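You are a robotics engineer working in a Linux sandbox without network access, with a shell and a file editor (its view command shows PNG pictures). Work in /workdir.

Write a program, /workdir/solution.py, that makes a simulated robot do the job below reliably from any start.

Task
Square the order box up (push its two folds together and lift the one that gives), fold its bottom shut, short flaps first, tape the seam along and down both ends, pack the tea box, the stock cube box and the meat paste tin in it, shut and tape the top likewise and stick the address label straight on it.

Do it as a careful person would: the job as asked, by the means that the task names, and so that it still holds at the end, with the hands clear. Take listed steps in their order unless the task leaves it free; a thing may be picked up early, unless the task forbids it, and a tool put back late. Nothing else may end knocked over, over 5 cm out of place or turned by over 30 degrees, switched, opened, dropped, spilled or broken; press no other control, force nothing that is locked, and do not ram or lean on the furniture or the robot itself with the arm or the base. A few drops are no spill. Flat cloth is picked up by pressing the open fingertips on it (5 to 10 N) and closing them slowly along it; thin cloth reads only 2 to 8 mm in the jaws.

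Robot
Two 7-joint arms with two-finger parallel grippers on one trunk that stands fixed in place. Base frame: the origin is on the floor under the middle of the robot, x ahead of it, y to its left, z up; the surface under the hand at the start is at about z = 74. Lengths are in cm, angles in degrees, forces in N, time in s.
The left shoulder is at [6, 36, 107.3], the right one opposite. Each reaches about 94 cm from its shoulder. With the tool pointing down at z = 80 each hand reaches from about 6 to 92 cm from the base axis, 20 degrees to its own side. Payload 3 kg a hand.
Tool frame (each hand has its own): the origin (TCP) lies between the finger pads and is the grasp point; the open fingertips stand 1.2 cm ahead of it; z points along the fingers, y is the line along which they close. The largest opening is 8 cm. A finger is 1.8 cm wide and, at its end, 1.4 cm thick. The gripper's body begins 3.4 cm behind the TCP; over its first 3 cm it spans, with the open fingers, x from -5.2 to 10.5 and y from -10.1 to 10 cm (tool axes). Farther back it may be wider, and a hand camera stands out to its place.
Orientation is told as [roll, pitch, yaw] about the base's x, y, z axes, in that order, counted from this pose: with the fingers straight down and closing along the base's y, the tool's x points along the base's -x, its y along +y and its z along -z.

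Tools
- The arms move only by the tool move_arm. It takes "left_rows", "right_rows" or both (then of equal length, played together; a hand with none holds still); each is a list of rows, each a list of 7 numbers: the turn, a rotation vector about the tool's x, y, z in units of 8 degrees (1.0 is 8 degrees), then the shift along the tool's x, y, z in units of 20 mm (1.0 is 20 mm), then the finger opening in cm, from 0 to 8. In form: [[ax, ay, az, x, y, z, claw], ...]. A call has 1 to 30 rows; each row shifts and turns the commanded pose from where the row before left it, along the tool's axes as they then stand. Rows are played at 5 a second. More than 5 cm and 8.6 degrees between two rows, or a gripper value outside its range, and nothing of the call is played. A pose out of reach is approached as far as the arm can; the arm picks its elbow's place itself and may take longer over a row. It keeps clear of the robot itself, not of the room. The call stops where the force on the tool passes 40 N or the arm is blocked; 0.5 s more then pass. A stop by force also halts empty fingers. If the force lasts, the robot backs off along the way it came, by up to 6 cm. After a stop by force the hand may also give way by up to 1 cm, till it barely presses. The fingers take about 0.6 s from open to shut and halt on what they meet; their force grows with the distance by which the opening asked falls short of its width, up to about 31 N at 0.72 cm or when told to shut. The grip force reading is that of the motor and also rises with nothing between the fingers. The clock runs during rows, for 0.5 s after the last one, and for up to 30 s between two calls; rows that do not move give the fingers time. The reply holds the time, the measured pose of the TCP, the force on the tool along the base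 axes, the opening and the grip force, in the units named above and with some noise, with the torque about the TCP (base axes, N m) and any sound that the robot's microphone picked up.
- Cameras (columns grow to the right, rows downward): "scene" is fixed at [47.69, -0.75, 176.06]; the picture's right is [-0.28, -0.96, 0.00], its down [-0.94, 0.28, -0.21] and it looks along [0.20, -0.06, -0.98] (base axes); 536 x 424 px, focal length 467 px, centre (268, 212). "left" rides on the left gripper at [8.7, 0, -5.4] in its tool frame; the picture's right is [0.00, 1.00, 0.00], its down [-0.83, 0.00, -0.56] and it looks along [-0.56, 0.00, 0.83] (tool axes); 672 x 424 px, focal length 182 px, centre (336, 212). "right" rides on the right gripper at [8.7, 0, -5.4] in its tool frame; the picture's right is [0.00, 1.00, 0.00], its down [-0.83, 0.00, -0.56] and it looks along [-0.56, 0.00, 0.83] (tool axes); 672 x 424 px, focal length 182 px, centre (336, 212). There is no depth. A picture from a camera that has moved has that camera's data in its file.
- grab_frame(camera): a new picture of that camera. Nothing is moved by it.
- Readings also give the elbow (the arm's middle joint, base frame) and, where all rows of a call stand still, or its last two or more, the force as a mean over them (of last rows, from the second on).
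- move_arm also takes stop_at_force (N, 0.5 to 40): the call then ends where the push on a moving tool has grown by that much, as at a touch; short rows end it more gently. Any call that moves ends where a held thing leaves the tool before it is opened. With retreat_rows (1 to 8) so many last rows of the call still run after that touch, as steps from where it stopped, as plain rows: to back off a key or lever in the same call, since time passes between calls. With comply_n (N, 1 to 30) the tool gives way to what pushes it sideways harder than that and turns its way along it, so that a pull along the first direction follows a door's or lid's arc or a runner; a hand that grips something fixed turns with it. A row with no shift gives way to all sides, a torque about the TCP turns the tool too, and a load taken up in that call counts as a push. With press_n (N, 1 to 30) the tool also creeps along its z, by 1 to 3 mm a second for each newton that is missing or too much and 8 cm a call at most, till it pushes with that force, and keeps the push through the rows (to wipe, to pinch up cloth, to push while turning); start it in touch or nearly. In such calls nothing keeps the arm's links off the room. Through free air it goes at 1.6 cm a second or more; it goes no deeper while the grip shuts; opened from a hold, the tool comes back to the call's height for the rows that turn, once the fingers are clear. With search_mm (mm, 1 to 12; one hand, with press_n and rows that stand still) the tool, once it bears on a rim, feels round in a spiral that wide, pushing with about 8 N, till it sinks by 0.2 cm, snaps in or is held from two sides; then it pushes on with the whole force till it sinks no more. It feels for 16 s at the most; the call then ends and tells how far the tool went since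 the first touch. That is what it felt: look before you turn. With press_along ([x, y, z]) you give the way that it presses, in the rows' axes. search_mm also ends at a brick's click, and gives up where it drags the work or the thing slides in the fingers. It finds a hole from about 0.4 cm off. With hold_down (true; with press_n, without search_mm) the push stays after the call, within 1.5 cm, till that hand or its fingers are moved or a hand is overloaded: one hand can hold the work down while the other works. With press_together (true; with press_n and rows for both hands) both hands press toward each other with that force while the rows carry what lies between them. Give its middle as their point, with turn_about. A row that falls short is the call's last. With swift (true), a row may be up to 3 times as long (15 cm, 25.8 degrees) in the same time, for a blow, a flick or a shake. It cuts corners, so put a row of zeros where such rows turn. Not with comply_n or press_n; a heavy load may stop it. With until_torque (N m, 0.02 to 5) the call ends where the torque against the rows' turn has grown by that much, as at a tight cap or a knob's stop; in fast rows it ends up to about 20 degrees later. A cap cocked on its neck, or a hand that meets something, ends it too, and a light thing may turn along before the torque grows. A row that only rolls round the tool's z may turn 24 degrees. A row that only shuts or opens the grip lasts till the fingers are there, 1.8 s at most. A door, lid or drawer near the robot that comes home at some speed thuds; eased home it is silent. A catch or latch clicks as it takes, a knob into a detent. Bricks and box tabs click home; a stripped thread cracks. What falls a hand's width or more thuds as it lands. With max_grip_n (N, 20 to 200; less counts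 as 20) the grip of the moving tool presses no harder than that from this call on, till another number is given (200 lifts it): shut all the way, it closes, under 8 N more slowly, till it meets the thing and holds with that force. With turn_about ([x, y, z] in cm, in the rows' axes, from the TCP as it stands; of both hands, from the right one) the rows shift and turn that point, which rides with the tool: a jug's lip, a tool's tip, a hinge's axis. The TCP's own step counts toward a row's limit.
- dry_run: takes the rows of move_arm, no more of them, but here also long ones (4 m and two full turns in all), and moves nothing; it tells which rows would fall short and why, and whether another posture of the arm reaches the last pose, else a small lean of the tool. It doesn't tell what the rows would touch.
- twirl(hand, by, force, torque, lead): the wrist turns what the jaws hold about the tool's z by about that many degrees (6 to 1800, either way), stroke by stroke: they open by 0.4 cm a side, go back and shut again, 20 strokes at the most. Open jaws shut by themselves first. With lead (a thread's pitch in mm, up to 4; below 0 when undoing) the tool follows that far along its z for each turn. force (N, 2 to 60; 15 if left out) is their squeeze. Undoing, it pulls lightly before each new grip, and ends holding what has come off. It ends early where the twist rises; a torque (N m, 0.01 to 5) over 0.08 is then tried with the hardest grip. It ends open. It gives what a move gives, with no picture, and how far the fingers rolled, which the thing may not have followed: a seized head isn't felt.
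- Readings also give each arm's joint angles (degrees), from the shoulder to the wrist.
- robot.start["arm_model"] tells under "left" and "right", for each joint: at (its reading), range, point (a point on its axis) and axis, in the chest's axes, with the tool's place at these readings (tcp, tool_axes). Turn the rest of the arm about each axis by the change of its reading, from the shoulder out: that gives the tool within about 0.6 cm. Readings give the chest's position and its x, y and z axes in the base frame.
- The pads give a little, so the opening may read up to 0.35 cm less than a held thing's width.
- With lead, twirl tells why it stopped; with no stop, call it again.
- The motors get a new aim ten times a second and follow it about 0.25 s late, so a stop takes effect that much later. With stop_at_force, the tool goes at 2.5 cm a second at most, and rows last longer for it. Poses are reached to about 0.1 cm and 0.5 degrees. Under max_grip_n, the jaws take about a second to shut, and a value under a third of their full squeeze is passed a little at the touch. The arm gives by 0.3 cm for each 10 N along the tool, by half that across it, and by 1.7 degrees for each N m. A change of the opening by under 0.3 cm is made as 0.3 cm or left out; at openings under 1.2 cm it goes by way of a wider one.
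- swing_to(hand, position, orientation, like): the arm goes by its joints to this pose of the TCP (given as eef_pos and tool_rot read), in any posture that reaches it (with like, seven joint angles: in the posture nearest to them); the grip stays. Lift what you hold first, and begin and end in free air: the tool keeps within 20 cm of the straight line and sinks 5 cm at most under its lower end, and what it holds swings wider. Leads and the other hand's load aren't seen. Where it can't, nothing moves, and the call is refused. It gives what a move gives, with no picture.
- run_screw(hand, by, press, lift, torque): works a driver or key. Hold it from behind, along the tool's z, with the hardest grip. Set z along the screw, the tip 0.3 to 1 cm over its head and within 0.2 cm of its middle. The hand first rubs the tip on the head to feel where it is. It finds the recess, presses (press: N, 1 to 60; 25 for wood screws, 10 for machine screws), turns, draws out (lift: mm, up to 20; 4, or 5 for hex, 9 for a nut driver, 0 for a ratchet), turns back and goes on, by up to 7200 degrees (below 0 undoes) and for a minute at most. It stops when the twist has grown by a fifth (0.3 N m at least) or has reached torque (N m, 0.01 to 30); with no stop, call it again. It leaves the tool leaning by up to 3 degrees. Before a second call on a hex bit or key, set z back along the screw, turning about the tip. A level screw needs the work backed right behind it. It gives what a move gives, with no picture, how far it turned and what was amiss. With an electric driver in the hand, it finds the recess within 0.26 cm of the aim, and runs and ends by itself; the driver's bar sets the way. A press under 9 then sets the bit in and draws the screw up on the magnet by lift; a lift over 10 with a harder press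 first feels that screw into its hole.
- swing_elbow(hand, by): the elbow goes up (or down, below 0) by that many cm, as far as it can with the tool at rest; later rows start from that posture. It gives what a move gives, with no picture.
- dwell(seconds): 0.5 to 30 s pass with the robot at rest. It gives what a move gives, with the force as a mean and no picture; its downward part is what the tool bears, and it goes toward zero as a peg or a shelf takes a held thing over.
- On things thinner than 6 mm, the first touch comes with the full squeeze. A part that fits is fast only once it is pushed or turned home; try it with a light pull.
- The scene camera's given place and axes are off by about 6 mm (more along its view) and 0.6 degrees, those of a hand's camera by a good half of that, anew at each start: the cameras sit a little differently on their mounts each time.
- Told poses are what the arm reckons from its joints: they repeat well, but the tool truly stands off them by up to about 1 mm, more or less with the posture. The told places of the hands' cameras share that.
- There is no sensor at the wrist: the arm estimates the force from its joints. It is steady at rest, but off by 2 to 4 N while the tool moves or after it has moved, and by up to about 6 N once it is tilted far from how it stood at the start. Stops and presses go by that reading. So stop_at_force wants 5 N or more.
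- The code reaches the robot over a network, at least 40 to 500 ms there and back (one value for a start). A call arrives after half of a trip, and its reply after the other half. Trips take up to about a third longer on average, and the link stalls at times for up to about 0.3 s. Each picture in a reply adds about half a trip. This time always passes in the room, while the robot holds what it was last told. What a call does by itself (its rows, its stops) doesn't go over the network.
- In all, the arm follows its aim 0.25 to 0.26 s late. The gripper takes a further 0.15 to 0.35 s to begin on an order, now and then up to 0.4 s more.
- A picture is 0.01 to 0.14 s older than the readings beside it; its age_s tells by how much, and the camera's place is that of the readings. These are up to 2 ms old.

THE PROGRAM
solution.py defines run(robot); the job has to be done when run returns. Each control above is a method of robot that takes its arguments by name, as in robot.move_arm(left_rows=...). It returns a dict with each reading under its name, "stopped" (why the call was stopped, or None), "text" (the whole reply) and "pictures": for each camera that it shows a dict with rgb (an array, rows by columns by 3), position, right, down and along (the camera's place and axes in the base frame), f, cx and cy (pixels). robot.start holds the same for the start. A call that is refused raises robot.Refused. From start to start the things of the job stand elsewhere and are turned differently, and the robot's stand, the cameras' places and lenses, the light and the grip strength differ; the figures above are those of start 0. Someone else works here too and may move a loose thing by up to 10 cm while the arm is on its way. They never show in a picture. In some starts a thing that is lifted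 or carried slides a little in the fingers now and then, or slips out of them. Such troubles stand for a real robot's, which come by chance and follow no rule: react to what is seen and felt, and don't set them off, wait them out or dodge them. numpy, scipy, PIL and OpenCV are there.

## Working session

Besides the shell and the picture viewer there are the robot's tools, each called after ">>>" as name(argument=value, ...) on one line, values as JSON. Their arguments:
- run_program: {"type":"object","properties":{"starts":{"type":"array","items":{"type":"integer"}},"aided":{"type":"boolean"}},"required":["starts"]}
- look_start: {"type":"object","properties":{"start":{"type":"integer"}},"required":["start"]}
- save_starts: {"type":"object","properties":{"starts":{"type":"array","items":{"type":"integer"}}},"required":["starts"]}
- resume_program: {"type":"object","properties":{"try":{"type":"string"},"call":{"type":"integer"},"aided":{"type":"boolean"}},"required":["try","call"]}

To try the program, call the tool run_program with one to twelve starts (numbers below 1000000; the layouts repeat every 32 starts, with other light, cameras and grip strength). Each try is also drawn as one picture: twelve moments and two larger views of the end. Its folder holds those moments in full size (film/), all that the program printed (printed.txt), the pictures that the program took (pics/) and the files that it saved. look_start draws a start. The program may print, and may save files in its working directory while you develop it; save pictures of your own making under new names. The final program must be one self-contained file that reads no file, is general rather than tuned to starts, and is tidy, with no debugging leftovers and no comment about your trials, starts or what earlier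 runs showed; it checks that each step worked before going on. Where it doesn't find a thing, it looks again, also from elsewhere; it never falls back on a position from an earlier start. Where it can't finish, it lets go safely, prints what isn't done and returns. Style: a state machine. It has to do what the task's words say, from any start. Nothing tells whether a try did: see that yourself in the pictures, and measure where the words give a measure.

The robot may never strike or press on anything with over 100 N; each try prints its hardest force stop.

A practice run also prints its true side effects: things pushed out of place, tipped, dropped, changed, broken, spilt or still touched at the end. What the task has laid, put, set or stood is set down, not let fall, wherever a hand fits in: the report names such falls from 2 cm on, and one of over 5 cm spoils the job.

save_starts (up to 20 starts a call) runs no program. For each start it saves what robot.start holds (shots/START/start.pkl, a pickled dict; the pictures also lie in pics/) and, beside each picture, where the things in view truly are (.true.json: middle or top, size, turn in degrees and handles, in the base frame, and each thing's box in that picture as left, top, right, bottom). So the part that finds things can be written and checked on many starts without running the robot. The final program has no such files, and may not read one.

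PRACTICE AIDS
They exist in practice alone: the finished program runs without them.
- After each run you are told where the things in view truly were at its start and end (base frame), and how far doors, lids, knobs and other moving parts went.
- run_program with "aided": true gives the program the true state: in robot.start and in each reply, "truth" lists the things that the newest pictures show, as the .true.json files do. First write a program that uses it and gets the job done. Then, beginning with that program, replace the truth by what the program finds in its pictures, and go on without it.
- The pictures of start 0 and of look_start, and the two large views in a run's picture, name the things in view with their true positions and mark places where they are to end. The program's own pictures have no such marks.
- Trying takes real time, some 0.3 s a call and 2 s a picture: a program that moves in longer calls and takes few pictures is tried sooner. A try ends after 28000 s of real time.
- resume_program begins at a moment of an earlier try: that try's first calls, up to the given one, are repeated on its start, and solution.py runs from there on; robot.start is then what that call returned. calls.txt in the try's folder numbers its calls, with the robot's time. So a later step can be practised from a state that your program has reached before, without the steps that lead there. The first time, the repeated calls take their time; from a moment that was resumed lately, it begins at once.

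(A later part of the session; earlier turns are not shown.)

```bash
cd /workdir; sed -n 521,900p src/c_job.py
```

```text
    def on_long_flap(self, hand, angle, gap=0.0, up=0.0):
        """The fingertips against the outside of the long flap on the hand's own side."""
        out = SIDE[hand] * self.box.across
        flap, face = Z * cosd(angle) - out * sind(angle), out * cosd(angle) + Z * sind(angle)
        point = (self.box.point(0, SIDE[hand] * WIDTH / 2, self.deck - 0.27 + up)
                 + max(3.75, 6 - angle / 40) * flap + (BOARD + gap) * face)
        tip = np.interp(angle, (55, 75), (-0.9, 0.9)), 0, 1.2
        return placing(tip, point, rot(np.cross(Z, out), 25) @ axes(-Z, out))

    def fold_long_flaps(self):
        arms = self.arms
        self.slide_box(self.bench, 'short flaps shut', 'open', 'long flaps ajar')

        def hands(angle, gap=0.0, up=0.0):
            return {hand: self.on_long_flap(hand, angle, gap, up) for hand in SIDE}

        arms.travel([hands(0, 3, 8)], claw=5)
        arms.move([hands(0, 1.5)], step=2)
        if not arms.move([hands(angle) for angle in range(0, 61, 10)], step=1, stop_at_force=15):
            arms.move([hands(0, 1.5), hands(0, 3, 10)], step=2)
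            self.fold_over_short_flap()
        arms.move([hands(angle) for angle in (70, 80, 90, 98)], step=1)
        arms.move([hands(angle) for angle in range(80, 19, -10)], step=1)
        arms.move([hands(20, 3, 10)])
        return 'tape'

    def fold_over_short_flap(self):
        """Where the goods kept the near short flap from being creased flat, it blocks the long ones.

        The left hand lays its fingers on it and steadies the box while the right hand starts its flap.
        """
        arms, box, flap = self.arms, self.box, self.on_long_flap

        def holding(back, up, lean=58):
            return placing((0.9, 0, -1.3), box.point(-HALF_LENGTH - back, 0, self.deck - 0.3 + up),
                           rot(box.across, -lean) @ axes(-Z, -box.along))

        arms.travel([{'left': holding(4, 16, 20)}, {'left': holding(1, 8)}, {'left': holding(0, 4)}], claw=3)
        unloaded = arms.force('left')
        arms.go('left', holding(0, -0.3), step=0.5, stop_at_force=14)
        arms.bear_down('left', 18, unloaded)
        arms.go('right', flap('right', 0, 1.5), step=2)
        check(arms.go('right', *[flap('right', angle) for angle in range(0, 61, 10)], step=1, stop_at_force=20),
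              'the right long flap jammed')
        arms.go('left', holding(0, 1), holding(5, 3), holding(6, 16, 20), step=2)
        arms.travel([{'left': flap('left', 0, 8, 12)}, {'left': flap('left', 0, 3, 8)}], claw=5)
        arms.go('left', flap('left', 0, 1.5), step=2)
        both = [{'left': flap('left', angle), 'right': flap('right', 60 + angle / 6)} for angle in range(0, 61, 10)]
        check(arms.move(both, step=1, stop_at_force=20), 'the left long flap jammed')

    # ---- taping

    def tape(self):
        self.find_gun()
        self.find_box('long flaps ajar', 'short flaps shut', 'shut')
        self.done.add(f'fold the {self.end} shut')
        self.lay_strip()
        return 'inspect_tape'

    def inspect_tape(self):
        self.find_gun()
        box = self.find_box('shut', 'long flaps ajar')
        views = self.cameras.look(*SIDE)
        self.arms.cruise([{'left': (box.point(-HALF_LENGTH - 13, 5, self.deck + up), pointing_down(box.yaw, 25))}
                          for up in (17, 10)])
        views += self.cameras.look('left')
        self.rise(self.deck + 17, 'left')
        if see_tape(views, box, self.deck):
            self.done.add(f'tape the {self.end}')
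        elif self.strips[self.end] < 3:
            self.lay_strip()
            raise Setback('the seam needed another strip of tape')
        return 'tidy_gun'

    def tidy_gun(self):
        """See that the tape gun lies where it was taken from. The job does not wait long for that."""
        onward = 'take_label' if self.upright else 'turn_upright'
        if self.visits[self.stage('tidy_gun')] == self.VISITS:
            return onward
        gun, home = self.find_gun(), self.gun_home
        if not home or not gun.fallen and gun.distance(home) < 2 and abs(wrap(gun.yaw - home.yaw)) < 10:
            self.gun_home = None
            if self.box.distance(self.bench) > 6 and self.box_can_go(self.bench):
                self.draw_box(self.bench)
            return onward
        self.take_gun()
        try:
            if gun.fallen:
                self.present_gun()
        finally:
            self.return_gun()
        return 'tidy_gun'

    def lay_strip(self):
        self.take_gun()
        try:
            self.present_gun()
            self.hold_flaps()
            self.start_tape()
            self.run_tape()
            self.strips[self.end] += 1
        finally:
            self.return_gun()
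        self.rise(self.deck + 12, 'left')

    def on_flaps(self, box, up):
        return placing((0.9, 0, 1.2), box.point(-9, 0, self.deck + up), rot(box.across, -12) @ axes(-Z, -box.along))

    def hold_flaps(self):
        """The left hand holds both long flaps down near the robot's end."""
        self.arms.travel([{'left': self.on_flaps(self.box, 10)}], claw=8)
        unloaded = self.arms.force('left')
        check(self.arms.go('left', self.on_flaps(self.box, -0.2), step=1) and self.arms.bear_down('left', 22, unloaded),
              'the long flaps could not be held down')

    def draw_box(self, goal):
        """Slide the box with the fingertips on its long flaps."""
        self.park('right')
        self.hold_flaps()
        depth = self.arms.aim['left'][0][2] - self.on_flaps(self.box, 0)[0][2]
        self.arms.go('left', *[self.on_flaps(self.box.toward(goal, share), depth) for share in (0.25, 0.5, 0.75, 1)],
                     step=0.6, turn=2)
        self.box = goal
        self.rise(self.deck + 15, 'left')

    def hold_edge(self):
        """The left hand moves out of the gun's way and holds the box by its left edge."""
        arms, box = self.arms, self.box

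        def pose(across, up):
            return placing((-0.9, 0, 1.2), box.point(2, across, self.deck + up),
                           axes(-box.across * sind(55) - Z * cosd(55), Z))

        position, tool_axes = arms.aim['left']
        aside = position + 8 * Z + 24 * box.across
        arms.go('left', (position + 5 * Z, tool_axes), (aside, axes(-Z, -box.along)), step=3)
        arms.travel([{'left': p} for p in ((aside, axes(-Z, -box.across)), pose(15, 4), pose(7.6, 1.2))], claw=6)
        unloaded = arms.force('left')
        arms.go('left', pose(7.6, -0.2), step=0.4)
        arms.bear_down('left', 20, unloaded)

    def gun_grip(self, gun, up=0.0):
        shift, turn = self.gun_slip
        return placing(shift, gun.point(up=HANDLE_HEIGHT + up), axes(-Z, -gun.along) @ turn.T)

    @property
    def roller(self):
        shift, turn = self.gun_slip
        return shift + turn @ ROLLER

    def gun_pose(self, along, up, tilt=0.0, across=0.0, twist=0.0):
        """The roller at that place from the middle of the box's upper end, the gun tilted toward the robot.

        With twist, the hand rolls on against the handle and so urges the roller toward the robot.
        """
        box = self.box
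        position, tool_axes = placing(self.roller, box.point(along, across, self.deck + up),
                                      rot(box.across, -tilt) @ axes(box.across, Z) @ self.gun_slip[1].T)
        return position, rot(box.across, twist) @ tool_axes

    def allow_for_creep(self, length):
        """The gun has slid that far out of the jaws."""
        shift, turn = self.gun_slip
        self.gun_slip = shift - length * turn @ X, turn

    def holds_gun(self, hand='right'):
        return abs(self.arms.width(hand) - HANDLE_WIDTH) < 0.4

    def gun_hand(self, box, gun, margin=-0.5, ignored=()):
        """The hand that can take the gun with the box standing there, if possible the right one; or None."""
        pose = gun.point(-PLATE_OVERHANG * gun.fallen, 0, HANDLE_HEIGHT), pointing_down(gun.yaw)
        for hand in ('right', 'left') if gun.y > box.y else ('right',):
            if (not gun.pitch and spare_reach(hand, pose) > 1.5 + margin
                    and self.room_by_box(hand_outline(hand, pose, 5), 'tape gun', *ignored, box=box) > margin):
                return hand
        return None

    def topples(self, box):
        """The pushes that lay a standing gun over, clear of the box and on the table; the roomier one first."""
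        gun = self.things['tape gun']

        def room(side, *ignored):
            roll = gun.point(0, side * (ROLL_RADIUS + HANDLE_HEIGHT))
            laid = Spot(*roll[:2], gun.yaw - side * gun.pitch).moved(-ROLL[0], side * ROLL[1])
            outline = outline_of('tape gun', replace(laid, fallen=side > 0))
            return min(self.room_by_box(outline, 'tape gun', *ignored, box=box) + 2,
                       roll[0] - self.table_edge - 3, 92 - roll[0])

        return [11 * side * gun.across for side in sorted((1, -1), key=room, reverse=True) if room(side, *GOODS) > 0]

    def free_gun(self):
        """Lay the gun over, or slide it to where a hand can take it. If the box is in the way, move that first."""
        gun = self.things['tape gun']

        def slides(box, margin):
            shifts = self.topples(box) if gun.pitch else self.drags('tape gun', partial(self.gun_hand, box), box)
            return (shift for shift in islice(shifts, 4) if self.touch('tape gun', shift, box, margin))

        shift = next(slides(self.box, -0.5), None)
        if shift is not None:
            self.drag('tape gun', shift)
            return
        places = [Spot(self.bench.x - back, self.bench.y + aside, self.bench.yaw + turn)
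                  for back, aside, turn in product((0, 5), (-15, -8, 0, 8, 15), (-20, 0, 20))
                  if not back or self.bench.x - back > self.table_edge + 11]
        for box in sorted(places, key=lambda box: box.distance(self.box) + abs(box.yaw - self.box.yaw) / 5):
            if self.box_can_go(box) and (self.gun_hand(box, gun, 1.5) or next(slides(box, 1.5), None) is not None):
                self.draw_box(box)
                return
        raise Setback('there is no room to take the tape gun')

    def take_gun(self):
        """Bring the gun over its own place in the right hand, from wherever it lies, and the box to its bench."""
        gun = self.things['tape gun']
        astray = self.box.distance(self.bench) > 3.5 or abs(self.box.yaw - self.bench.yaw) > 10
        if astray and self.gun_hand(self.bench, gun) and self.box_can_go(self.bench):
            self.draw_box(self.bench)
            raise Setback('the box had to be slid back to its place')
        hand = self.gun_hand(self.box, gun)
        if hand != 'right':
            self.gun_home = self.gun_home or gun
            (self.pass_gun if hand else self.free_gun)()
            raise Setback('the tape gun did not lie where the right hand could take it')
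        # From any other side than the right it has to pass over the flaps, and its nose may droop.
        approach, lift = (22, 18) if gun.y < self.box.y - 22 else (self.deck + 12, self.deck + 21)
        if gun.y > self.box.y - 12:
            self.park('left')
        gun = self.grasp_gun('right', approach)
        self.gun_home = self.gun_home or gun
        self.arms.go('right', *[within_reach('right', self.gun_grip(gun.toward(self.gun_home, share), lift))
                                for share in (0, 0.5, 1)], step=2.5)
        if astray:
            self.return_gun()
            raise Setback('the tape gun had to be taken out of the way of the box')

    def grasp_gun(self, hand, approach):
        """Come down on its handle from that height, looking on the way. Returns where it lies."""
        arms, gun = self.arms, self.things['tape gun']
        easy = bearing(gun.centre - SHOULDER[hand]) - 45 * SIDE[hand]
        gun = self.things['tape gun'] = replace(gun, yaw=easy + wrap(gun.yaw - easy))
        for up, back, shares in ((approach, 6, (0.5, 1)), (12, 2, (1,))):
            above = gun.point(-back, 0, HANDLE_HEIGHT + up)
            arms.travel([{hand: within_reach(hand, (above, pointing_down(gun.yaw * share)))} for share in shares],
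                        claw=8)
            self.look_closely(hand, 'tape gun')
            gun = self.things['tape gun']
        self.gun_slip = BEHIND_PLATE if gun.fallen else NO_SLIP
        arms.travel([{hand: self.gun_grip(gun, 6)}], claw=5, stop_at_force=15)
        check(arms.go(hand, self.gun_grip(gun), step=0.5, stop_at_force=10), 'the hand came down on the tape gun')
        self.close_on_gun(hand)
        self.handled.add('tape gun')
        return gun

    def close_on_gun(self, hand):
        self.arms.grip(hand, 0, max_grip_n=200)
        check(self.holds_gun(hand), 'the jaws missed the tape gun')

    def pass_gun(self):
        """The left hand hangs the gun beside the box. The right one takes it from the other side and lays it down."""
        arms, box, hanging = self.arms, self.box, self.left_of_box()
        self.park('right')
        gun = self.grasp_gun('left', self.deck + 12)
        way = [within_reach('left', self.gun_grip(gun.toward(box.moved(0, 19), share), self.deck + 21))
               for share in (0, 0.5, 1)]
        facing = hanging[0] + PLATE_OVERHANG * (Z if gun.fallen else -Z), axes(-box.across, Z)
        waiting = shifted(hanging, -14 * box.across)
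        try:
            arms.travel([{'left': pose} for pose in (*way, facing)], step=2.5, turn=6)
            arms.travel([{'right': shifted(self.beside_box(), 10 * Z)}, {'right': waiting}], claw=6)
            arms.go('right', hanging, step=1.5)
            self.close_on_gun('right')
        except Setback:
            if self.holds_gun('left'):
                arms.grip('right', 6)
                self.park('right')
                arms.go('left', *way[::-1], step=2.5, turn=6)
                arms.go('left', self.gun_grip(gun), step=0.5, stop_at_force=7)
            raise
        arms.grip('left', 6)
        arms.go('left', shifted(facing, 14 * box.across), step=2)
        self.gun_slip = NO_SLIP if gun.fallen else BEHIND_PLATE
        self.return_gun()

    def left_of_box(self):
        """Where the gun hangs for the left hand to work on it."""
        return self.box.point(0, 19, 36), axes(self.box.across, Z)

    def beside_box(self):
        """Where the gun hangs on its way between its place and the box."""
        return self.box.point(4, -28, 29), axes(self.box.across, Z)

    def present_gun(self):
        """Hang the gun beyond the far end. Its weight can turn it in the jaws, so the left hand looks how it sits."""
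        arms, gun = self.arms, self.things['tape gun']
        check(self.holds_gun(), 'the tape gun slipped from the jaws')
        arms.travel([{'right': self.beside_box()}], step=2.5, turn=6)
        if gun.fallen:
            self.right_gun(turn_over=True)
        else:
            arms.travel([{'right': self.gun_pose(16.5, -2, 0, -15)}], step=2.5, turn=6)
        for last in (False, True):
            arms.travel([{'right': self.gun_pose(16.5, -2)}], step=2.5, turn=6)
            arms.travel([{'left': (self.box.point(-6, 4, self.deck + 29), pointing_down(self.box.yaw, 45))}])
            self.gun_slip = see_gun_slip(self.cameras.look('left'), arms.pose('right')) or self.gun_slip
            check(self.gun_slip[0][0] > -2.5, 'the tape gun has slid down in the jaws')
            if last or self.gun_slip[1][0, 2] < sind(6):
                return
            self.right_gun()

    def right_gun(self, turn_over=False):
        """Hang the gun to the left of the box, where the left fingertips push it back into line with the jaws."""
        arms, box, shift, hanging = self.arms, self.box, self.gun_slip[0], self.left_of_box()
        high = shifted(hanging, (self.deck - 7) * Z)
        aside = box.point(0, 42, 36), pointing_down(box.yaw)

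        def pushing(gap):
            return placing((0, 0, 1.2), hanging[0] + hanging[1] @ (shift + (-9, 0, 2.5 + gap)), axes(-box.across, Z))

        arms.travel([{'left': aside}, {'left': pushing(13)}], claw=1)
        self.rise(self.deck + 29, 'right')
        arms.travel([{'right': high}, {'right': hanging}], step=2.5)
        arms.go('left', pushing(6), step=2.5)
        arms.go('left', pushing(0), step=0.5, stop_at_force=10)
        arms.travel([{'left': pushing(13)}, {'left': aside}])
        self.gun_slip = shift, np.eye(3)
        if turn_over:
            self.turn_gun_over()
            arms.travel([{'left': aside}])
        arms.travel([{'right': high}, {'right': self.gun_pose(16.5, 11.5)}], step=2.5)

    def turn_gun_over(self):
        """The left hand takes the handle's end and turns the hanging gun half round; the right one takes it back."""
        arms, box, hanging = self.arms, self.box, self.left_of_box()

        def at_end(up, swing=-90, across=0.0):
            return hanging[0] + (10 - PLATE_OVERHANG + up) * Z + across * box.across, pointing_down(box.yaw + swing)

        arms.travel([{'left': at_end(6, across=14)}, {'left': at_end(6)}], claw=6)
        check(arms.go('left', at_end(0), step=0.5, stop_at_force=10), 'the hand came down on the tape gun')
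        self.close_on_gun('left')
        arms.grip('right', 6)
        arms.go('right', shifted(hanging, -14 * box.across), step=2)
        arms.go('left', at_end(0, 0), at_end(0, 90), turn=5)
        hanging = shifted(hanging, -PLATE_OVERHANG * Z)
        arms.go('right', shifted(hanging, -14 * box.across), shifted(hanging, -5 * box.across), hanging, step=1.5)
        self.close_on_gun('right')
        arms.grip('left', 6)
        arms.go('left', at_end(6, 90), at_end(6, 90, 14), step=2)
        self.gun_slip = NO_SLIP

    def roll(self, *points, **options):
        """Take the roller through points as gun_pose has them. Returns whether tape was heard coming off the roll."""
        self.arms.go('right', *[self.gun_pose(*point) for point in points], pivot=self.roller, **options)
        check(self.arms.width('right') > 1, 'the tape gun slipped from the jaws')
        return 'rip' in self.arms.heard

    def start_tape(self):
        """Press the tape onto the far end and roll it up to the edge.

        The gun pries a weak grip open, but the grip stiffens the farther the handle twists in it.
        """
        wall, tilt = HALF_LENGTH + ROLLER_RADIUS - 1.1, 7
        for twist in np.interp(self.arms.grip_force('right'), (20, 28), (13, 0)) + np.array([0, 5, 10]):
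            self.roll((15, -1, tilt), (15, -TAIL, tilt), step=1.5, turn=4)
            taken = self.roll((wall, -TAIL, tilt), (wall, -TAIL, tilt, 0, twist), (wall, 2.4 - TAIL, tilt, 0, twist),
                              step=0.4, turn=3)
            self.allow_for_creep(0.04 * twist)
            if taken:
                self.roll((wall, -0.4, tilt, 0, twist), (wall, -0.4, tilt), step=0.4, turn=3)
                self.roll((wall, 1.0, tilt), (wall, 1.6, tilt), (11.3, 1.9, 10), step=0.3)
                return
            self.roll((wall, 2.4 - TAIL, tilt), (15, 2.4 - TAIL, tilt), step=0.5, turn=3)
        raise Setback('the tape did not take on the far end')

    def roller_at(self):
        """How far along and how far up the roller is aimed, as gun_pose counts."""
        position, tool_axes = self.arms.aim['right']
        offset = position + tool_axes @ self.roller - self.box.point(up=self.deck)
        return offset @ self.box.along, offset[2]
```

```bash
cd /workdir; sed -n 901,1290p src/c_job.py
```

```text
    def feel_for_wall(self):
        """Press the roller toward the near end until it bears on it. Returns how far along that is."""
        arms, along, unloaded = self.arms, self.box.along, self.arms.force('right')
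        for _ in range(6):
            arms.go('right', *[arms.aim['right']] * 12, **arms.pressing('right', along, 5, unloaded))
            arms.sync('right')
            if (unloaded - arms.force('right')) @ along > 2.5 or self.roller_at()[0] > -13.3:
                break
        return min(self.roller_at()[0], -11.5)

    def run_tape(self):
        """Roll the tape along the seam and down the near end, and cut it."""
        arms, roll = self.arms, self.roll
        level = ROLLER_RADIUS - 0.2
        roll((11.3, 1.6, 10))
        arms.bear_down('right', 9, arms.force('right'))
        self.allow_for_creep(self.roller_at()[1] - level)
        roll((7.5, level, 16), step=0.5)
        self.hold_edge()
        roll((-10, level, 18), step=0.7)
        roll((-11, level, 40), (-11.5, level - 0.25, 60), (-12.2, level - 0.35, 78), step=0.4, turn=5)
        # No tape comes off while the roller is caught on the edge. Then it has to go round it more widely.
        for out in (-14.8, -15.8, -16.8):
            roll((-13.5, 0.6, 78), (out, 0.2, 78), (out, -0.9, 78), step=0.3)
            wall = self.feel_for_wall()
            if roll((wall + 0.15, -1.5, 78), (wall + 0.33, -TAIL, 78), step=0.5):
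                break
        # The blade cuts when the gun is tilted up. In a weak grip it sags, and so forces the jaws a little apart.
        for closer, up, tilt in CUTTING:
            sag = min(np.degrees((arms.width('right') - HANDLE_WIDTH) / FINGER_WIDTH), 10)
            roll((wall + closer, up - TAIL, tilt, 0, -sag), step=0.5, turn=3)
            if 'snap' in arms.heard:
                break
        roll((wall - 5, -TAIL, 41), step=1)
        roll((wall - 5, 0, 41), (wall - 4, 4, 10), (-4, 4, 5, -20), step=2.5, turn=6)

    def return_gun(self):
        """Lay the gun in its place, for as long as it stays in the jaws."""
        arms, home = self.arms, self.gun_home

        def held():
            return arms.width('right') > 1

        position, way = arms.pose('right')[0], [self.beside_box(), self.gun_grip(home, 18)]
        if np.linalg.norm((position - home.centre)[:2]) < 5:
            del way[0]
        elif held() and (position - self.box.centre) @ self.box.across > -15:
            self.rise(self.deck + 29, 'right')
            way[0] = shifted(way[0], self.deck * Z)
        for pose in way:
            if held() and not arms.go('right', pose, step=2.5, turn=6) and held():
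                with suppress(arms.robot.Refused):
                    arms.swing('right', pose)
        if held():
            arms.sync('right')
            arms.go('right', self.gun_grip(home, 1.5), step=1.5)
        if held():
            height = arms.aim['right'][0][2] - self.gun_grip(home)[0][2]
            arms.shift({'right': -(height + 0.2) * Z}, step=0.3, stop_at_force=7)
            self.things['tape gun'] = home
        arms.grip('right', 5)
        self.rise(24, 'right')

    # ---- packing

    def packing_spot(self, bench=None):
        """In line with the right arm, the open box leaves room for its wrist between the flaps."""
        bench = bench or self.bench
        return replace(bench, yaw=bearing(bench.centre - SHOULDER['right']) - 10)

    def turn_upright(self):
        """Clamp the box by its long walls and turn it over, resting it on its end half way."""
        arms, box = self.arms, self.find_box('shut')
        first_hold, last_hold, off_centre = 13.2, 9.0, 3.0
        clamp = Clamp(box.moved(-off_centre), HALF_WIDTH, first_hold, rolls=(-35, -35), gap=2)
        arms.travel([clamp.but(height=28, gap=5).poses()], claw=4.5)
        check(arms.move([clamp.poses()], step=2), 'a hand met something beside the box')
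        unloaded = arms.squeeze(box.across)
        clamp = self.tighten(clamp.but(gap=-0.4), unloaded)
        clamp = self.quarter_turn(clamp, unloaded, self.bench, HALF_LENGTH + off_centre)

        clamp = clamp.but(spot=self.bench.moved(self.deck - first_hold - last_hold), height=HALF_LENGTH + off_centre,
                          rolls=(-90, -90))
        arms.travel([clamp.but(turn=turn).poses() for turn in (75, 0)])
        unloaded = arms.squeeze(box.across)
        clamp = self.tighten(clamp.but(turn=0, gap=-0.4), unloaded)
        self.leave(self.quarter_turn(clamp, unloaded, self.packing_spot().moved(off_centre), last_hold))
        self.box, self.upright = self.packing_spot(), True
        return 'pack'

    def pack(self):
        name = next(name for name in STOWAGE if name not in self.packed)
        self.slide_box(self.packing_spot(), 'open')
        if name not in self.handled or not self.lies_in_box(name):
            self.find_thing(name)
            if self.make_room(name):
                return 'pack'
            self.carry(name, *self.pick(name))
            check(self.lies_in_box(name), f'the {name} is not in the box')
        self.packed.add(name)
        del self.things[name]
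        if len(self.packed) < len(STOWAGE):
            return 'pack'
        self.done.add('pack the goods')
        self.bench = self.choose_bench()
        return 'fold_short_flaps'

    def lies_in_box(self, name):
        box, hand = self.box, STOWAGE[name].hand
        for along, across in ((0, -3 * SIDE[hand]), (-4, -8 * SIDE[hand])):
            self.arms.travel([{hand: (box.point(along, across, 27), pointing_down(box.yaw - 90 * SIDE[hand]))}])
            if see_in_box(*self.cameras.look(hand), name, box):
                return True
        return False

    def grips(self, name, spot, margin=0.4, ignored=(), box=None):
        """The ways to take one of the goods from that spot, the best first, as (swing, pose)."""
        stowage = STOWAGE[name]
        easy = bearing(spot.centre - SHOULDER[stowage.hand]) - 30 * SIDE[stowage.hand]
        ways = []
        for turn in range(0, 360, 20 if stowage.tilt and not spot.fallen else 180):
            swing = easy + wrap(spot.yaw + turn - easy)
            pose = (spot.point(up=stowage.grip_height) + stowage.overhang * heading(swing),
                    pointing_down(swing, stowage.tilt))
            if abs(swing - easy) < 125 and spare_reach(stowage.hand, pose) > margin + 0.5:
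                outline = hand_outline(stowage.hand, pose, min(8, GOODS[name][1] + 2.4))
                room = self.room_by_box(outline, name, *ignored, box=box) - min(self.bumps[name] // 2, 2)
                if room > margin:
                    ways.append((abs(swing - easy) / 100 - min(room, 2), swing, pose))
        return [way[1:] for way in sorted(ways, key=lambda way: way[0])]

    def make_room(self, name):
        """If the hand cannot take the thing or stow it, move the box, or else the thing. Returns whether it did."""
        def can_take(box, margin):
            return self.grips(name, self.things[name], margin, box=box)

        def can_stow(box, margin):
            return spare_reach(STOWAGE[name].hand, self.stowed(name, box)) > margin

        if can_take(self.box, 0.4) and can_stow(self.box, 2):
            return False
        boxes = [box for box in map(self.packing_spot, self.benches())
                 if box.distance(self.box) > 3 and can_stow(box, 4) and self.box_can_go(box)]
        better = [box for box in boxes if can_take(box, 1.2)] or ([] if can_stow(self.box, 2) else boxes)
        if better:
            self.bench = replace(min(better, key=self.box.distance), yaw=self.bench.yaw)
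            return True
        if can_take(self.box, 0.4):
            return False
        for shift in self.drags(name, partial(self.grips, name), self.box):
            if self.touch(name, shift, self.box):
                self.drag(name, shift)
                return True
        apart = self.things[name].distance
        farthest = max(boxes, key=apart, default=self.box)
        check(apart(farthest) > apart(self.box) + 2, f'there is no room to take the {name}')
        self.bench = replace(farthest, yaw=self.bench.yaw)
        return True

    def drags(self, name, can_take, box):
        """The slides that let the hand take the thing, the shortest first; after them those that shove goods."""
        spot = self.things[name]
        corners = outline_of(name, spot)
        least, most = min(0, self.table_edge + 6 - corners[:, 0].mean()), max(0, 88 - corners[:, 0].max())
        steps = range(-20, 21, 2)
        shifts = sorted(grid([dx for dx in steps if least <= dx <= most], steps, [0]), key=np.linalg.norm)
        for (shoved, margin), shift in product(product(((), GOODS), (1.5, 0.7)), shifts[1:]):
            if can_take(replace(spot, x=spot.x + shift[0], y=spot.y + shift[1]), margin, shoved):
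                rooms = [self.room_by_box(corners + share * shift, name, *shoved, box=box)
                         for share in np.linspace(0, 1, 6)]
                if min(rooms) > min(rooms[0], 1) - 0.1:
                    yield shift

    def touch(self, name, shift, box, margin=-0.5):
        """How to put the fingertips on top of a thing for that slide, as (hand, opening, pose), or None."""
        spot = self.things[name]
        (length, width, height, *middle), *other_blocks = blocks_of(name, spot)
        lead = 1.2 * unit(shift) + spot.along * (unit(shift) @ spot.along) * (length - width) / 2
        top = spot.point(*middle, height) + (-shift / 2 - 2 * Z if spot.pitch else lead)
        hand = 'left' if top[1] > box.y + 4 else 'right'
        ahead = bearing(top - SHOULDER[hand])

        def leaning(tip, toward, lean, swing):
            return placing(tip, top, rot(heading(toward + 90), -lean) @ pointing_down(toward + swing))

        def room(opening, pose):
            return min(3, *(min(spare_reach(hand, at), self.room_by_box(hand_outline(hand, at, opening), name, box=box))
                            for at in (pose, shifted(pose, shift / 2), shifted(pose, shift))))

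        ways = [(1, leaning((0.9, 0, 1.2), ahead, lean, -SIDE[hand] * turn))
                for lean, turn in product((10, 14), range(-90, 91, 15))]
        if spot.pitch:
            ways = [way for way in ways if clearance(hand_outline(hand, way[1], 1), spot, other_blocks) > 0]
        # With open jaws, the edge of the far pad reaches farther. The near finger then hangs beside the thing.
        elif max(room(*way) for way in ways) < margin:
            lean, back = min(30, np.degrees(np.arcsin((height - 0.5) / 9.4))), 1.5 if other_blocks else 0
            poses = [shifted(leaning((0, -4 * side, 1.2), ahead + turn, lean, 90 * side), -back * heading(ahead + turn))
                     for side, turn in product((SIDE[hand], -SIDE[hand]), (0, -15, 15, -30, 30))]
            beside = other_blocks or blocks_of(name, spot)
            ways = [(8, pose) for pose in poses if clearance(hand_outline(hand, pose, 8), spot, beside) > -0.5]
        best = max(ways, key=lambda way: room(*way), default=None)
        return (hand, *best) if best and room(*best) > margin else None

    def drag(self, name, shift):
        """Slide a thing with the fingertips on its top. A standing gun is pushed over by the side of its roll."""
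        arms, spot, touch = self.arms, self.things[name], self.touch(name, shift, self.box)
        check(touch, f'there is no room to slide the {name}')
        hand, opening, pose = touch
        self.park('left' if hand == 'right' else 'right')
        back = unit((SHOULDER[hand] - pose[0]) * (1, 1, 0))
        above = shifted(pose, (self.deck + 11) * Z + 3 * back)
        arms.travel([{hand: shifted(above, 5 * back)}, {hand: above}], claw=opening)
        arms.raise_elbow(hand)
        self.handled.add(name)
        if spot.pitch:
            arms.travel([{hand: shifted(pose, 14 * Z)}], step=3)
            arms.go(hand, pose, shifted(pose, shift), step=0.5, stop_at_force=12)
            self.rise(self.deck + 13, hand)
        else:
            self.slide(hand, pose, shift, 7 if name in GOODS else 14)
        self.things[name] = replace(spot, x=spot.x + shift[0], y=spot.y + shift[1])

    def holds(self, name):
        """By its width, or by its height if it has fallen on its side."""
        return any(abs(self.arms.width(STOWAGE[name].hand) - size + 0.1) < 0.4 for size in GOODS[name][1:])

    def pick(self, name):
        """Take hold of one of the goods. Returns how, as grips does."""
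        arms, hand = self.arms, STOWAGE[name].hand
        ways = self.grips(name, self.things[name])
        check(ways, f'there is no room to take the {name}')
        swing, pose = ways[0]
        arms.travel([{hand: (pose[0] + 26 * Z - 6 * X, pointing_down(swing / 2))}, {hand: shifted(pose, 20 * Z)}])
        arms.raise_elbow(hand)
        arms.travel([{hand: shifted(pose, 11 * Z)}])
        check(self.look_closely(hand, name), f'the {name} has been moved')
        ways = self.grips(name, self.things[name], margin=-0.3)
        check(ways, f'there is no room to take the {name}')
        swing, pose = min(ways, key=lambda way: np.linalg.norm(turn_between(pose[1], way[1][1])))
        arms.travel([{hand: shifted(pose, 4 * Z)}], claw=min(8, GOODS[name][1] + 2.4))
        if not arms.go(hand, pose, step=0.5, stop_at_force=8):
            self.bumps[name] += 1
            raise Setback(f'the hand met something on its way to the {name}')
        arms.grip(hand, 0, max_grip_n=20)
        self.handled.add(name)
        check(self.holds(name), f'the jaws missed the {name}')
        return swing, pose

    @staticmethod
    def stowed(name, box):
        """The pose that sets the thing on the floor of the box, on the lower edge of the side that it leans to."""
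        stowage = STOWAGE[name]
        side, lean = SIDE[stowage.hand], rot(box.across, stowage.lean)
        edge = np.sign(stowage.lean) * GOODS[name][1] / 2 * box.along
        return (box.point(*stowage.place, 2 * BOARD + stowage.spare) + edge
                - lean @ (edge + stowage.overhang * side * box.across - stowage.grip_height * Z),
                lean @ pointing_down(box.yaw - 90 * side, stowage.tilt))

    def carry(self, name, swing, start):
        """Take the thing over the box and stow it; failing that, put it back."""
        arms, box, stowage = self.arms, self.box, STOWAGE[name]
        hand, goal = stowage.hand, self.stowed(name, box)
        final_swing = box.yaw - 90 * SIDE[hand]
        entry = box.point(0.65 * (goal[0] - box.centre) @ box.along, (goal[0] - box.centre) @ box.across, 25), goal[1]
        midway = np.append((start[0] + entry[0])[:2] / 2, TABLE + 26)
        way = [shifted(start, 8 * Z), shifted(start, (TABLE + 25 - start[0][2]) * Z - 3 * X),
               (midway, pointing_down((swing + final_swing) / 2, stowage.tilt)), entry]
        arms.go(hand, way[0], step=2)
        check(self.holds(name), f'the {name} slipped from the jaws')
        try:
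            arms.travel([{hand: pose} for pose in way[1:]], step=3)
            self.stow(name, entry, goal)
        except Setback:
            self.rise(25, hand)
            if self.holds(name):
                arms.go(hand, *way[-2::-1], step=3)
                arms.go(hand, start, step=0.5, stop_at_force=8)
            raise

    def stow(self, name, entry, goal):
        arms, box, stowage = self.arms, self.box, STOWAGE[name]
        hand = stowage.hand
        check(self.holds(name), f'the {name} slipped from the jaws')
        outward = -np.sign(stowage.lean) * box.along if stowage.lean else box.across
        check(arms.go(hand, shifted(entry, -14 * Z), shifted(goal, 4 * Z), step=0.5, stop_at_force=8),
              f'the {name} met the box on its way in')
        # If it lands on a neighbour, it is tried a little farther out.
        for out in (0.4, 0.8):
            if arms.go(hand, shifted(goal, out * outward + 3 * Z), shifted(goal, out * outward + 1.2 * Z),
                       step=0.3, stop_at_force=6):
                arms.go(hand, shifted(goal, (out - 0.4) * outward), step=0.3, stop_at_force=6)
                break
        check(arms.reading['stopped'] or arms.pose(hand)[0][2] < goal[0][2] + 0.8,
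              f'the {name} did not get to the floor of the box')
        arms.grip(hand, arms.width(hand) + 1 + max(stowage.lean, 0) / 12)
        arms.go(hand, shifted(goal, 4 * Z), shifted(entry, -14 * Z), entry, step=1.5)

    # ---- labelling

    def label_spot(self):
        return self.box.moved(0, 4.3)

    @staticmethod
    def at_label(spot, along, up, pitch, ahead):
        """The jaws lie across the spot's line, and the point that far ahead of the TCP is at the place given."""
        fingers = spot.along * cosd(pitch) - Z * sind(pitch)
        return placing((0, 0, ahead), spot.point(along, 0, up), axes(fingers, spot.across))

    def see_label_in_feeder(self, views):
        return see_label(views, self.things['label feeder'].moved(-3), FEEDER_HEIGHT)

    def take_label(self):
        """Lift the end that stands out of the feeder with one finger, pinch it and peel the label off."""
        arms = self.arms
        self.find_box('shut')
        label = self.seek('label', self.see_label_in_feeder)
        arms.travel([{'left': self.at_label(label, -3.8, 13, 50, 9)}], claw=5)
        label = see_label(self.cameras.look('left'), label, FEEDER_HEIGHT)
        check(label, 'the label is not where it was')
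        pose = partial(self.at_label, label)
        check(arms.go('left', pose(-3.8, 7.8, 50, 5), pose(-3.8, 7.8, 50, 1.2), step=0.5, stop_at_force=8),
              'the hand met something at the feeder')
        arms.go('left', pose(-3.1, 8.2, 50, 1.2), pose(-3.1, 9.3, 50, 1.2), step=0.3)
        arms.go('left', pose(-1.9, 7.65, 50, 3.3), step=0.2, claw=2.5)
        arms.grip('left', 0, max_grip_n=200)
        check(arms.go('left', pose(-1.9, 11, 50, 3.3), step=0.4)
              and arms.go('left', pose(-6, self.deck + 11, 50, 3.3), step=1),
              'the label slipped from the jaws', back_to='smooth_label')
        return 'lay_label'

    def lay_label(self):
        """Lay it down far end first. A right fingertip holds that end while the left finger is drawn off the glue."""
        arms, deck, flap = self.arms, self.deck, self.label_spot()
        pose = partial(self.at_label, flap)

        def holding(across, up):
            return placing((-0.9, -4.7, 1.2), flap.point(4.6, across - 1.5, deck + up), axes(flap.across - Z, Z))

        arms.grip('left', 0, max_grip_n=200)
        arms.travel([{'right': holding(-14, 12)}], claw=8)
        arms.travel([{'left': pose(6.6, deck + 4, 45, 10.9)}], step=3)
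        arms.go('left', pose(6.6, deck + 2, 45, 10.9), pose(6.6, deck + 0.8, 45, 10.9), pose(2.2, deck + 1.6, 50, 7.1),
                pose(-1.6, deck + 0.15, 60, 3.3), step=0.4)
        arms.go('right', holding(-5, 2), holding(0, 1.5), step=2)
        unloaded = arms.force('right')
        arms.go('right', holding(0, -0.1), step=0.4)
        arms.bear_down('right', 10, unloaded)
        arms.grip('left', 2.5)
        arms.go('left', pose(-1.6, deck + 0.15, 60, 7.5), step=0.4)
        arms.go('left', pose(-1.6, deck + 2, 60, 16))
        arms.go('right', holding(0, 1.5), holding(-14, 12), step=2.5)
        return 'smooth_label'

    def find_label_on_box(self):
        """If it is neither there nor in the feeder, it still sticks to the finger."""
        self.find_box('shut')
        views = self.cameras.look(*SIDE)
        label = see_label(views, self.label_spot(), self.deck)
        if not label:
            raise Setback('the label is not on the box',
                          back_to='take_label' if self.see_label_in_feeder(views) else 'lay_label')
        return label

    def smooth_label(self):
        """Rub the label on from its middle outward, by spreading the fingertips on it."""
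        arms, label = self.arms, self.find_label_on_box()
        for across in (0.9, -0.9, 2.7, -2.7):
            touch = placing((0, 0, 1.2), label.point(0, across, self.deck), pointing_down(label.yaw - 90))
            arms.travel([{'left': shifted(touch, 1.5 * Z)}])
            arms.grip('left', 0.3)
            unloaded = arms.force('left')
            arms.go('left', shifted(touch, -0.3 * Z), step=0.4)
            arms.bear_down('left', 12, unloaded)
            arms.grip('left', 8)
            arms.go('left', shifted(touch, 1.5 * Z))
        if abs(self.find_label_on_box().yaw - self.box.yaw) < 10:
            self.done.add('stick the label on')
        return None


def run(robot):
    Job(robot).run()
```

```bash
cd /workdir; cut -c1-170 runs/131_start238/log.txt | grep -v "^  *move\|^ *grip" | head -150 | tail -120 | cut -c1-150 | head -90
```

```text
== tidy_gun call 453 t1098
454 t1101 l[48.9,13.8,39.0] F[-1,0,-3] w7.98[-0.1,-20.2,0.1] q[13,-23,16,139,-4,46,31] r[49.0,-30.2,39.0] F[2,-1,-1] w7.98[-0.1,-19.9,0.1] q[9,-33,0,1
   THING p0 tape gun None [0.15,0.35][0.3,0.41]  ([68.5, -39.0, 78.9], 161.0, 90)
457 t1106 l[56.0,25.9,38.0] F[-1,0,-1] w7.98[0.1,-11.8,-0.1] q[8,-14,4,130,-2,52,13] r[56.0,-42.1,37.9] F[1,-1,-1] w7.98[0.3,-12.4,0.0] q[6,-16,-12,13
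   THING p2 tape gun None [0.08,0.46][0.17,0.49]  ([68.5, -39.0, 78.9], 161.0, 90)
460 t1111 l[44.0,8.8,44.1] F[0,0,-2] w7.98[0.1,-22.3,0.2] q[15,-29,22,135,-3,54,37] r[44.0,-25.0,44.0] F[0,-2,0] w7.98[-0.4,-21.8,-0.2] q[10,-43,7,148
   THING p4 tape gun None [0.2,0.32][0.47,0.54]  ([68.5, -39.0, 78.9], 161.0, 90)
463 t1116 l[49.0,13.8,38.9] F[-1,-2,-1] w7.98[0.1,-19.8,0.1] q[12,-23,17,139,-4,46,31] r[49.0,-30.2,39.0] F[1,-1,-2] w7.98[0.2,-20.1,0.1] q[8,-33,0,14
   THING p6 tape gun None [0.38,0.22][0.47,0.51]  ([68.5, -39.0, 78.9], 161.0, 90)
466 t1126 l[56.0,25.8,38.0] F[-2,-1,-2] w7.98[-0.3,-12.0,-0.3] q[7,-14,4,131,-1,52,12] r[56.0,-42.2,37.9] F[0,0,0] w7.98[0.1,-11.9,0.2] q[5,-16,-11,13
   THING p8 tape gun None [0.08,0.45][0.2,0.49]  ([68.5, -39.0, 78.9], 161.0, 90)
469 t1135 l[44.1,8.8,43.9] F[-2,1,-2] w7.98[0.0,-21.8,0.0] q[14,-29,22,135,-3,54,37] r[44.1,-25.0,44.0] F[0,-2,-1] w7.98[-0.1,-22.1,-0.1] q[11,-43,6,1
   THING p10 tape gun None [0.21,0.36][0.52,0.51]  ([68.5, -39.0, 78.9], 161.0, 90)
472 t1145 l[49.9,20.0,29.1] F[-2,0,-3] w7.98[0.2,-40.1,0.2] q[-15,-24,34,161,-26,1,48] r[50.0,-28.0,29.1] F[2,-2,0] w7.98[-0.2,-39.8,-0.1] q[-9,-24,19
475 t1149 l[62.0,34.0,29.9] F[-2,-1,0] w7.98[-0.1,-5.0,24.8] q[-6,2,9,122,-3,51,29] r[62.0,-42.0,29.9] F[0,-1,-1] w7.98[0.5,-4.9,-24.6] q[-5,2,-1,122,
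478 t1153 l[66.0,22.0,28.1] F[-4,-1,-1] w7.98[0.2,5.2,-30.0] q[-1,18,16,102,-7,66,-12] r[66.1,-30.1,28.0] F[-1,-2,-1] w7.98[-0.4,5.2,29.8] q[0,15,7,10
481 t1158 l[68.0,28.0,30.0] F[-2,1,0] w7.98[0.1,-15.3,-85.1] q[-17,15,22,107,11,58,-86] r[68.0,-36.0,30.0] F[0,-1,-2] w7.98[-0.2,-15.4,85.0] q[-15,14,
484 t1163 l[60.0,26.0,29.9] F[-2,0,-1] w7.98[0.0,-24.9,-44.8] q[-15,-5,24,135,31,33,-60] r[60.0,-33.9,30.0] F[0,-2,-1] w7.98[0.0,-24.6,44.8] q[-13,-6,
487 t1167 l[58.0,16.0,38.0] F[0,-1,0] w7.98[0.2,-5.3,10.1] q[-17,-4,38,116,-1,63,32] r[58.0,-24.0,38.0] F[0,-3,0] w7.98[-0.2,-5.1,-9.9] q[-16,-8,28,12
   DROPPED p12 [64.9,-37.7,161.4,-21.0] [0.12, 0.11, 0.2, 0.19, 0.05, 0.03, 0.53, 0.53] ([68.5, -39.0, 78.9], 161.0, 90, [[77.3, -42.0, 77.2]])
490 t1198 l[42.1,58.1,39.9] F[-2,-1,0] w7.98[-0.3,0.1,-0.1] q[-33,-24,1,133,1,71,-32]  
491 t1200 r[65.7,-33.6,31.1] F[0,-2,-1] w0.99[5.0,-8.3,-27.8] q[-20,5,23,118,-2,47,31]  
492 swing right [-20, 5, 23, 118, -2, 47, 31]
493 t1204 r[68.7,-33.4,23.6] F[0,-2,-1] w0.99[5.1,-8.7,-27.9] q[-20,17,24,116,-10,39,37]  
494 t1211 r[68.3,-34.1,9.7] F[1,1,2] w0.94[5.1,-8.7,-27.8] q[-15,31,16,118,-19,23,42]  
495 t1216 r[65.2,-43.7,9.6] F[1,0,-1] w0.97[5.2,-8.7,-27.8] q[-26,28,17,124,-16,20,30]  
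496 t1218 r[65.1,-43.6,23.6] F[1,-1,-1] w0.99[5.1,-8.7,-27.9] q[-33,11,26,123,-5,37,23]  
SETBACK the tape gun did not lie where the right hand could take it
497 t1219 l[42.2,58.1,39.9] F[-1,0,-2] w7.98[-0.2,0.1,-0.2] q[-33,-24,1,133,1,71,-32]  
498 t1221 r[65.2,-43.6,23.6] F[0,-1,-1] w2.48[5.1,-8.7,-27.8] q[-33,12,26,123,-5,37,23]  
499 t1222 l[42.2,58.1,39.9] F[0,-1,0] w7.98[-0.2,0.1,-0.2] q[-33,-24,1,133,1,71,-32] r[65.2,-43.6,25.7] F[0,-1,-2] w2.48[5.1,-8.8,-27.8] q[-33,10,26,1
== tidy_gun call 499 t1222
500 t1226 l[49.0,14.0,39.0] F[-1,-1,-3] w7.98[-0.2,-20.1,0.3] q[-17,-31,43,138,17,47,15] r[49.0,-30.2,38.9] F[0,-1,-1] w8.00[-0.1,-19.9,-0.1] q[-20,-3
   THING p24 tape gun None [0.36,0.01][0.24,0.6]  ([65.8, -48.8, 78.9], 178.0, 90)
503 t1231 l[56.0,25.7,38.0] F[0,0,-2] w7.98[0.2,-11.7,-0.1] q[-24,-18,34,130,10,53,4] r[56.0,-42.0,38.1] F[0,-2,-2] w8.00[0.0,-12.3,0.3] q[-28,-17,19,
   THING p26 tape gun None [0.28,0.4][0.29,0.67]  ([65.8, -48.8, 78.9], 178.0, 90)
506 t1236 l[44.0,8.8,44.0] F[-1,1,-3] w7.98[0.1,-22.2,-0.2] q[-13,-39,44,135,19,56,20] r[44.0,-25.2,43.9] F[1,-2,-1] w8.00[-0.2,-21.7,-0.2] q[-15,-48,
   THING p28 tape gun None [0.21,0.29][0.38,0.46]  ([65.8, -48.8, 78.9], 178.0, 90)
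509 t1240 l[49.0,13.9,38.9] F[-1,0,-2] w7.98[-0.3,-19.6,0.1] q[-17,-31,43,138,17,48,15] r[49.1,-30.2,39.0] F[1,-2,-1] w8.00[0.2,-20.0,0.4] q[-19,-36,2
   THING p30 tape gun None [0.44,0.19][0.26,0.6]  ([65.8, -48.8, 78.9], 178.0, 90)
512 t1248 l[56.0,25.8,38.1] F[-2,-1,-1] w7.98[0.4,-12.1,0.0] q[-26,-18,36,130,10,53,4] r[55.9,-42.2,38.0] F[1,-1,-1] w8.00[0.1,-12.4,-0.3] q[-28,-17,1
   THING p32 tape gun None [0.44,0.1][0.31,0.65]  ([65.8, -48.8, 78.9], 178.0, 90)
515 t1257 l[44.0,9.0,44.0] F[-1,1,-3] w7.98[-0.1,-22.2,0.0] q[-14,-40,44,135,20,56,19] r[44.2,-25.2,44.1] F[-1,-1,-1] w8.00[0.0,-21.7,0.0] q[-16,-48,2
   THING p34 tape gun None [0.22,0.37][0.56,0.51]  ([65.8, -48.8, 78.9], 178.0, 90)
518 t1266 l[50.0,19.9,29.0] F[0,2,-4] w7.98[-0.3,-40.1,-0.1] q[-22,-26,51,161,21,0,12] r[49.9,-27.9,29.0] F[1,-1,-1] w8.00[-0.1,-39.9,0.2] q[-13,-24,3
521 t1270 l[62.0,34.1,30.0] F[-3,1,-1] w7.98[0.1,-4.9,25.2] q[-50,3,53,122,-6,52,32] r[62.0,-42.1,30.1] F[0,-1,-1] w8.00[0.2,-4.9,-25.1] q[-50,3,45,12
524 t1274 l[66.0,22.0,27.9] F[0,1,-2] w7.98[0.1,5.0,-30.1] q[-36,28,57,102,-26,70,0] r[65.9,-29.9,27.9] F[-1,-2,0] w8.00[-0.5,4.9,30.1] q[-40,22,52,10
527 t1279 l[68.0,28.0,30.0] F[0,0,-2] w7.98[0.2,-15.2,-84.8] q[-60,39,76,106,-26,61,-62] r[68.0,-36.1,30.0] F[0,-1,-1] w8.00[0.0,-15.2,84.8] q[-62,30,
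530 t1283 l[59.9,26.0,30.1] F[-1,1,-1] w7.98[0.0,-24.6,-45.0] q[-94,24,102,136,-17,30,-26] r[60.0,-34.0,30.0] F[1,-2,-2] w8.00[0.1,-24.6,44.8] q[-111,
533 t1287 l[58.0,16.0,38.0] F[-2,2,-2] w7.98[0.0,-5.1,9.9] q[-100,5,123,115,-8,63,36] r[57.9,-24.0,38.0] F[0,-1,-2] w8.00[0.1,-5.2,-10.0] q[-126,9,141
   DROPPED p36 [62.1,-48.6,178.1,-21.0] [0.21, 0.21, 0.28, 0.29, 0.1, 0.09, 0.54, 0.54] ([65.8, -48.8, 78.9], 178.0, 90, [[75.2, -49.1, 77.2]])
536 t1319 l[42.0,58.0,39.8] F[-2,-1,-2] w7.98[-0.2,0.2,0.1] q[-136,53,124,130,-41,88,5]  
537 swing left [-3, -27, -24, 133, -11, 72, -21]
538 t1329 r[60.2,-54.1,31.1] F[0,-2,0] w0.99[9.8,-2.6,-92.8] q[-134,-1,115,124,2,46,73]  
539 swing right [-134, -1, 115, 124, 2, 46, 73]
540 t1333 r[63.2,-54.9,23.5] F[-1,-2,-2] w0.99[9.6,-2.6,-92.8] q[-145,-20,125,121,25,40,57]  
541 t1340 r[63.3,-54.0,9.5] F[0,-2,0] w0.99[9.5,-2.6,-92.8] q[-146,-42,129,119,59,35,37]  
542 t1345 r[63.7,-44.0,9.5] F[0,-2,0] w0.99[9.5,-2.6,-92.8] q[-134,-41,128,122,58,33,47]  
543 t1348 r[63.8,-43.9,23.6] F[-1,-1,0] w0.99[9.6,-2.6,-92.8] q[-116,-30,106,123,39,44,59]  
SETBACK the tape gun did not lie where the right hand could take it
544 t1349 l[42.0,58.0,40.0] F[-2,0,0] w7.98[-0.1,0.0,0.2] q[-3,-27,-24,133,-11,72,-21]  
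545 t1351 r[63.8,-43.9,23.6] F[-1,-1,0] w2.50[9.6,-2.6,-92.8] q[-116,-30,106,123,39,44,59]  
546 t1352 l[42.0,58.0,40.0] F[-1,1,0] w7.98[-0.1,0.0,0.1] q[-3,-27,-24,133,-11,72,-21] r[63.8,-43.9,25.6] F[-1,-1,-2] w2.50[9.6,-2.6,-92.8] q[-113,-29
== tidy_gun call 546 t1352
547 t1357 l[48.9,14.0,38.9] F[-1,0,-1] w7.98[-0.1,-20.0,-0.1] q[11,-24,18,139,-3,46,30] r[49.0,-30.2,39.0] F[0,-2,-1] w7.98[-0.1,-19.9,0.0] q[-36,-42,
   THING p48 tape gun [71.0,-39.5,159.2] [0.91,0.87][0.4,0.78] err[-0.0,-0.2,-0.8] ([67.3, -40.0, 76.9], 160.0, 0)
550 t1361 l[49.0,13.7,39.0] F[-2,0,-2] w7.98[0.4,-20.1,-0.3] q[10,-23,18,139,-4,46,30] r[49.0,-30.1,39.0] F[0,-2,-1] w7.98[-0.1,-19.9,0.0] q[-36,-43,3
   THING p50 tape gun [70.9,-39.5,159.2] [0.92,0.89][0.52,0.66] err[-0.0,-0.1,-0.8] ([67.3, -40.0, 76.9], 160.0, 0)
553 t1368 r[76.5,-41.6,24.8] F[1,-2,0] w7.98[-0.1,0.1,159.5] q[-42,44,51,83,-35,70,-146]  
   THING p52 tape gun [71.0,-39.5,159.8] [0.97] err[-0.0,-0.2,-0.2] ([67.3, -40.0, 76.9], 160.0, 0)
555 t1371 r[72.8,-40.0,14.9] F[-1,-1,0] w7.98[0.0,-0.1,159.8] q[-44,45,48,97,-39,56,-141]  
   THING p53 tape gun [71.0,-39.5,159.7] [0.91] err[-0.1,-0.2,-0.3] ([67.3, -40.0, 76.9], 160.0, 0)
557 t1376 r[71.1,-39.5,9.0] F[0,-2,0] w4.98[-0.1,-0.1,159.8] q[-43,49,45,101,-44,50,-137]  
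558 t1379 r[71.1,-39.5,2.9] F[1,-2,0] w4.98[0.0,-0.1,159.8] q[-40,55,40,99,-48,46,-135]  
559 t1382 r[71.0,-39.5,2.9] F[1,-2,0] w2.21 g29[-0.1,0.0,159.5] q[-40,54,40,99,-48,46,-135]  
560 t1388 r[67.2,-50.9,21.0] F[0,0,-6] w2.21 g29[0.0,0.0,5.3] q[-39,24,28,108,-14,52,-10]  
561 t1390 r[67.1,-50.9,20.9] F[0,-1,-5] w2.21 g29[0.0,0.0,5.4] q[-39,24,28,108,-14,52,-10]  
562 t1393 r[67.2,-50.9,4.4] F[0,-1,-4] w2.21 g29[0.2,-0.2,4.9] q[-34,42,21,107,-23,36,-4]  
563 t1396 r[67.2,-50.9,2.9] F[0,-2,-3] w2.21 g29[0.2,-0.4,4.9] q[-33,43,20,107,-24,34,-3] TOUCH 
564 t1398 r[67.3,-50.9,2.9] F[0,-1,0] w5.00[0.1,-0.2,4.9] q[-33,43,20,106,-24,34,-3]  
565 t1400 r[67.2,-50.9,24.0] F[0,-2,-2] w5.00[0.1,-0.2,4.9] q[-38,21,27,106,-11,55,-11]  
== tidy_gun call 565 t1400
566 t1402 l[49.0,13.8,39.0] F[0,1,-3] w7.98[-0.1,-19.8,-0.1] q[11,-23,18,139,-3,46,30] r[49.0,-30.1,38.9] F[1,-2,-1] w8.00[0.0,-20.2,-0.3] q[-27,-39,3
   THING p54 tape gun [67.4,-50.9,4.7] [0.98,1.0][0.84,0.54] err[0.2,-0.0,-0.3] ([70.4, -48.9, 76.9], 5.0, 0)
== take_label call 568 t1402
END bbf90 btf90 fbf90 ftf90 lbf90 ltf102 lw89 rbf90 rtf90 ([60.1, -16.7, 79.2], 168.0, 90)
```

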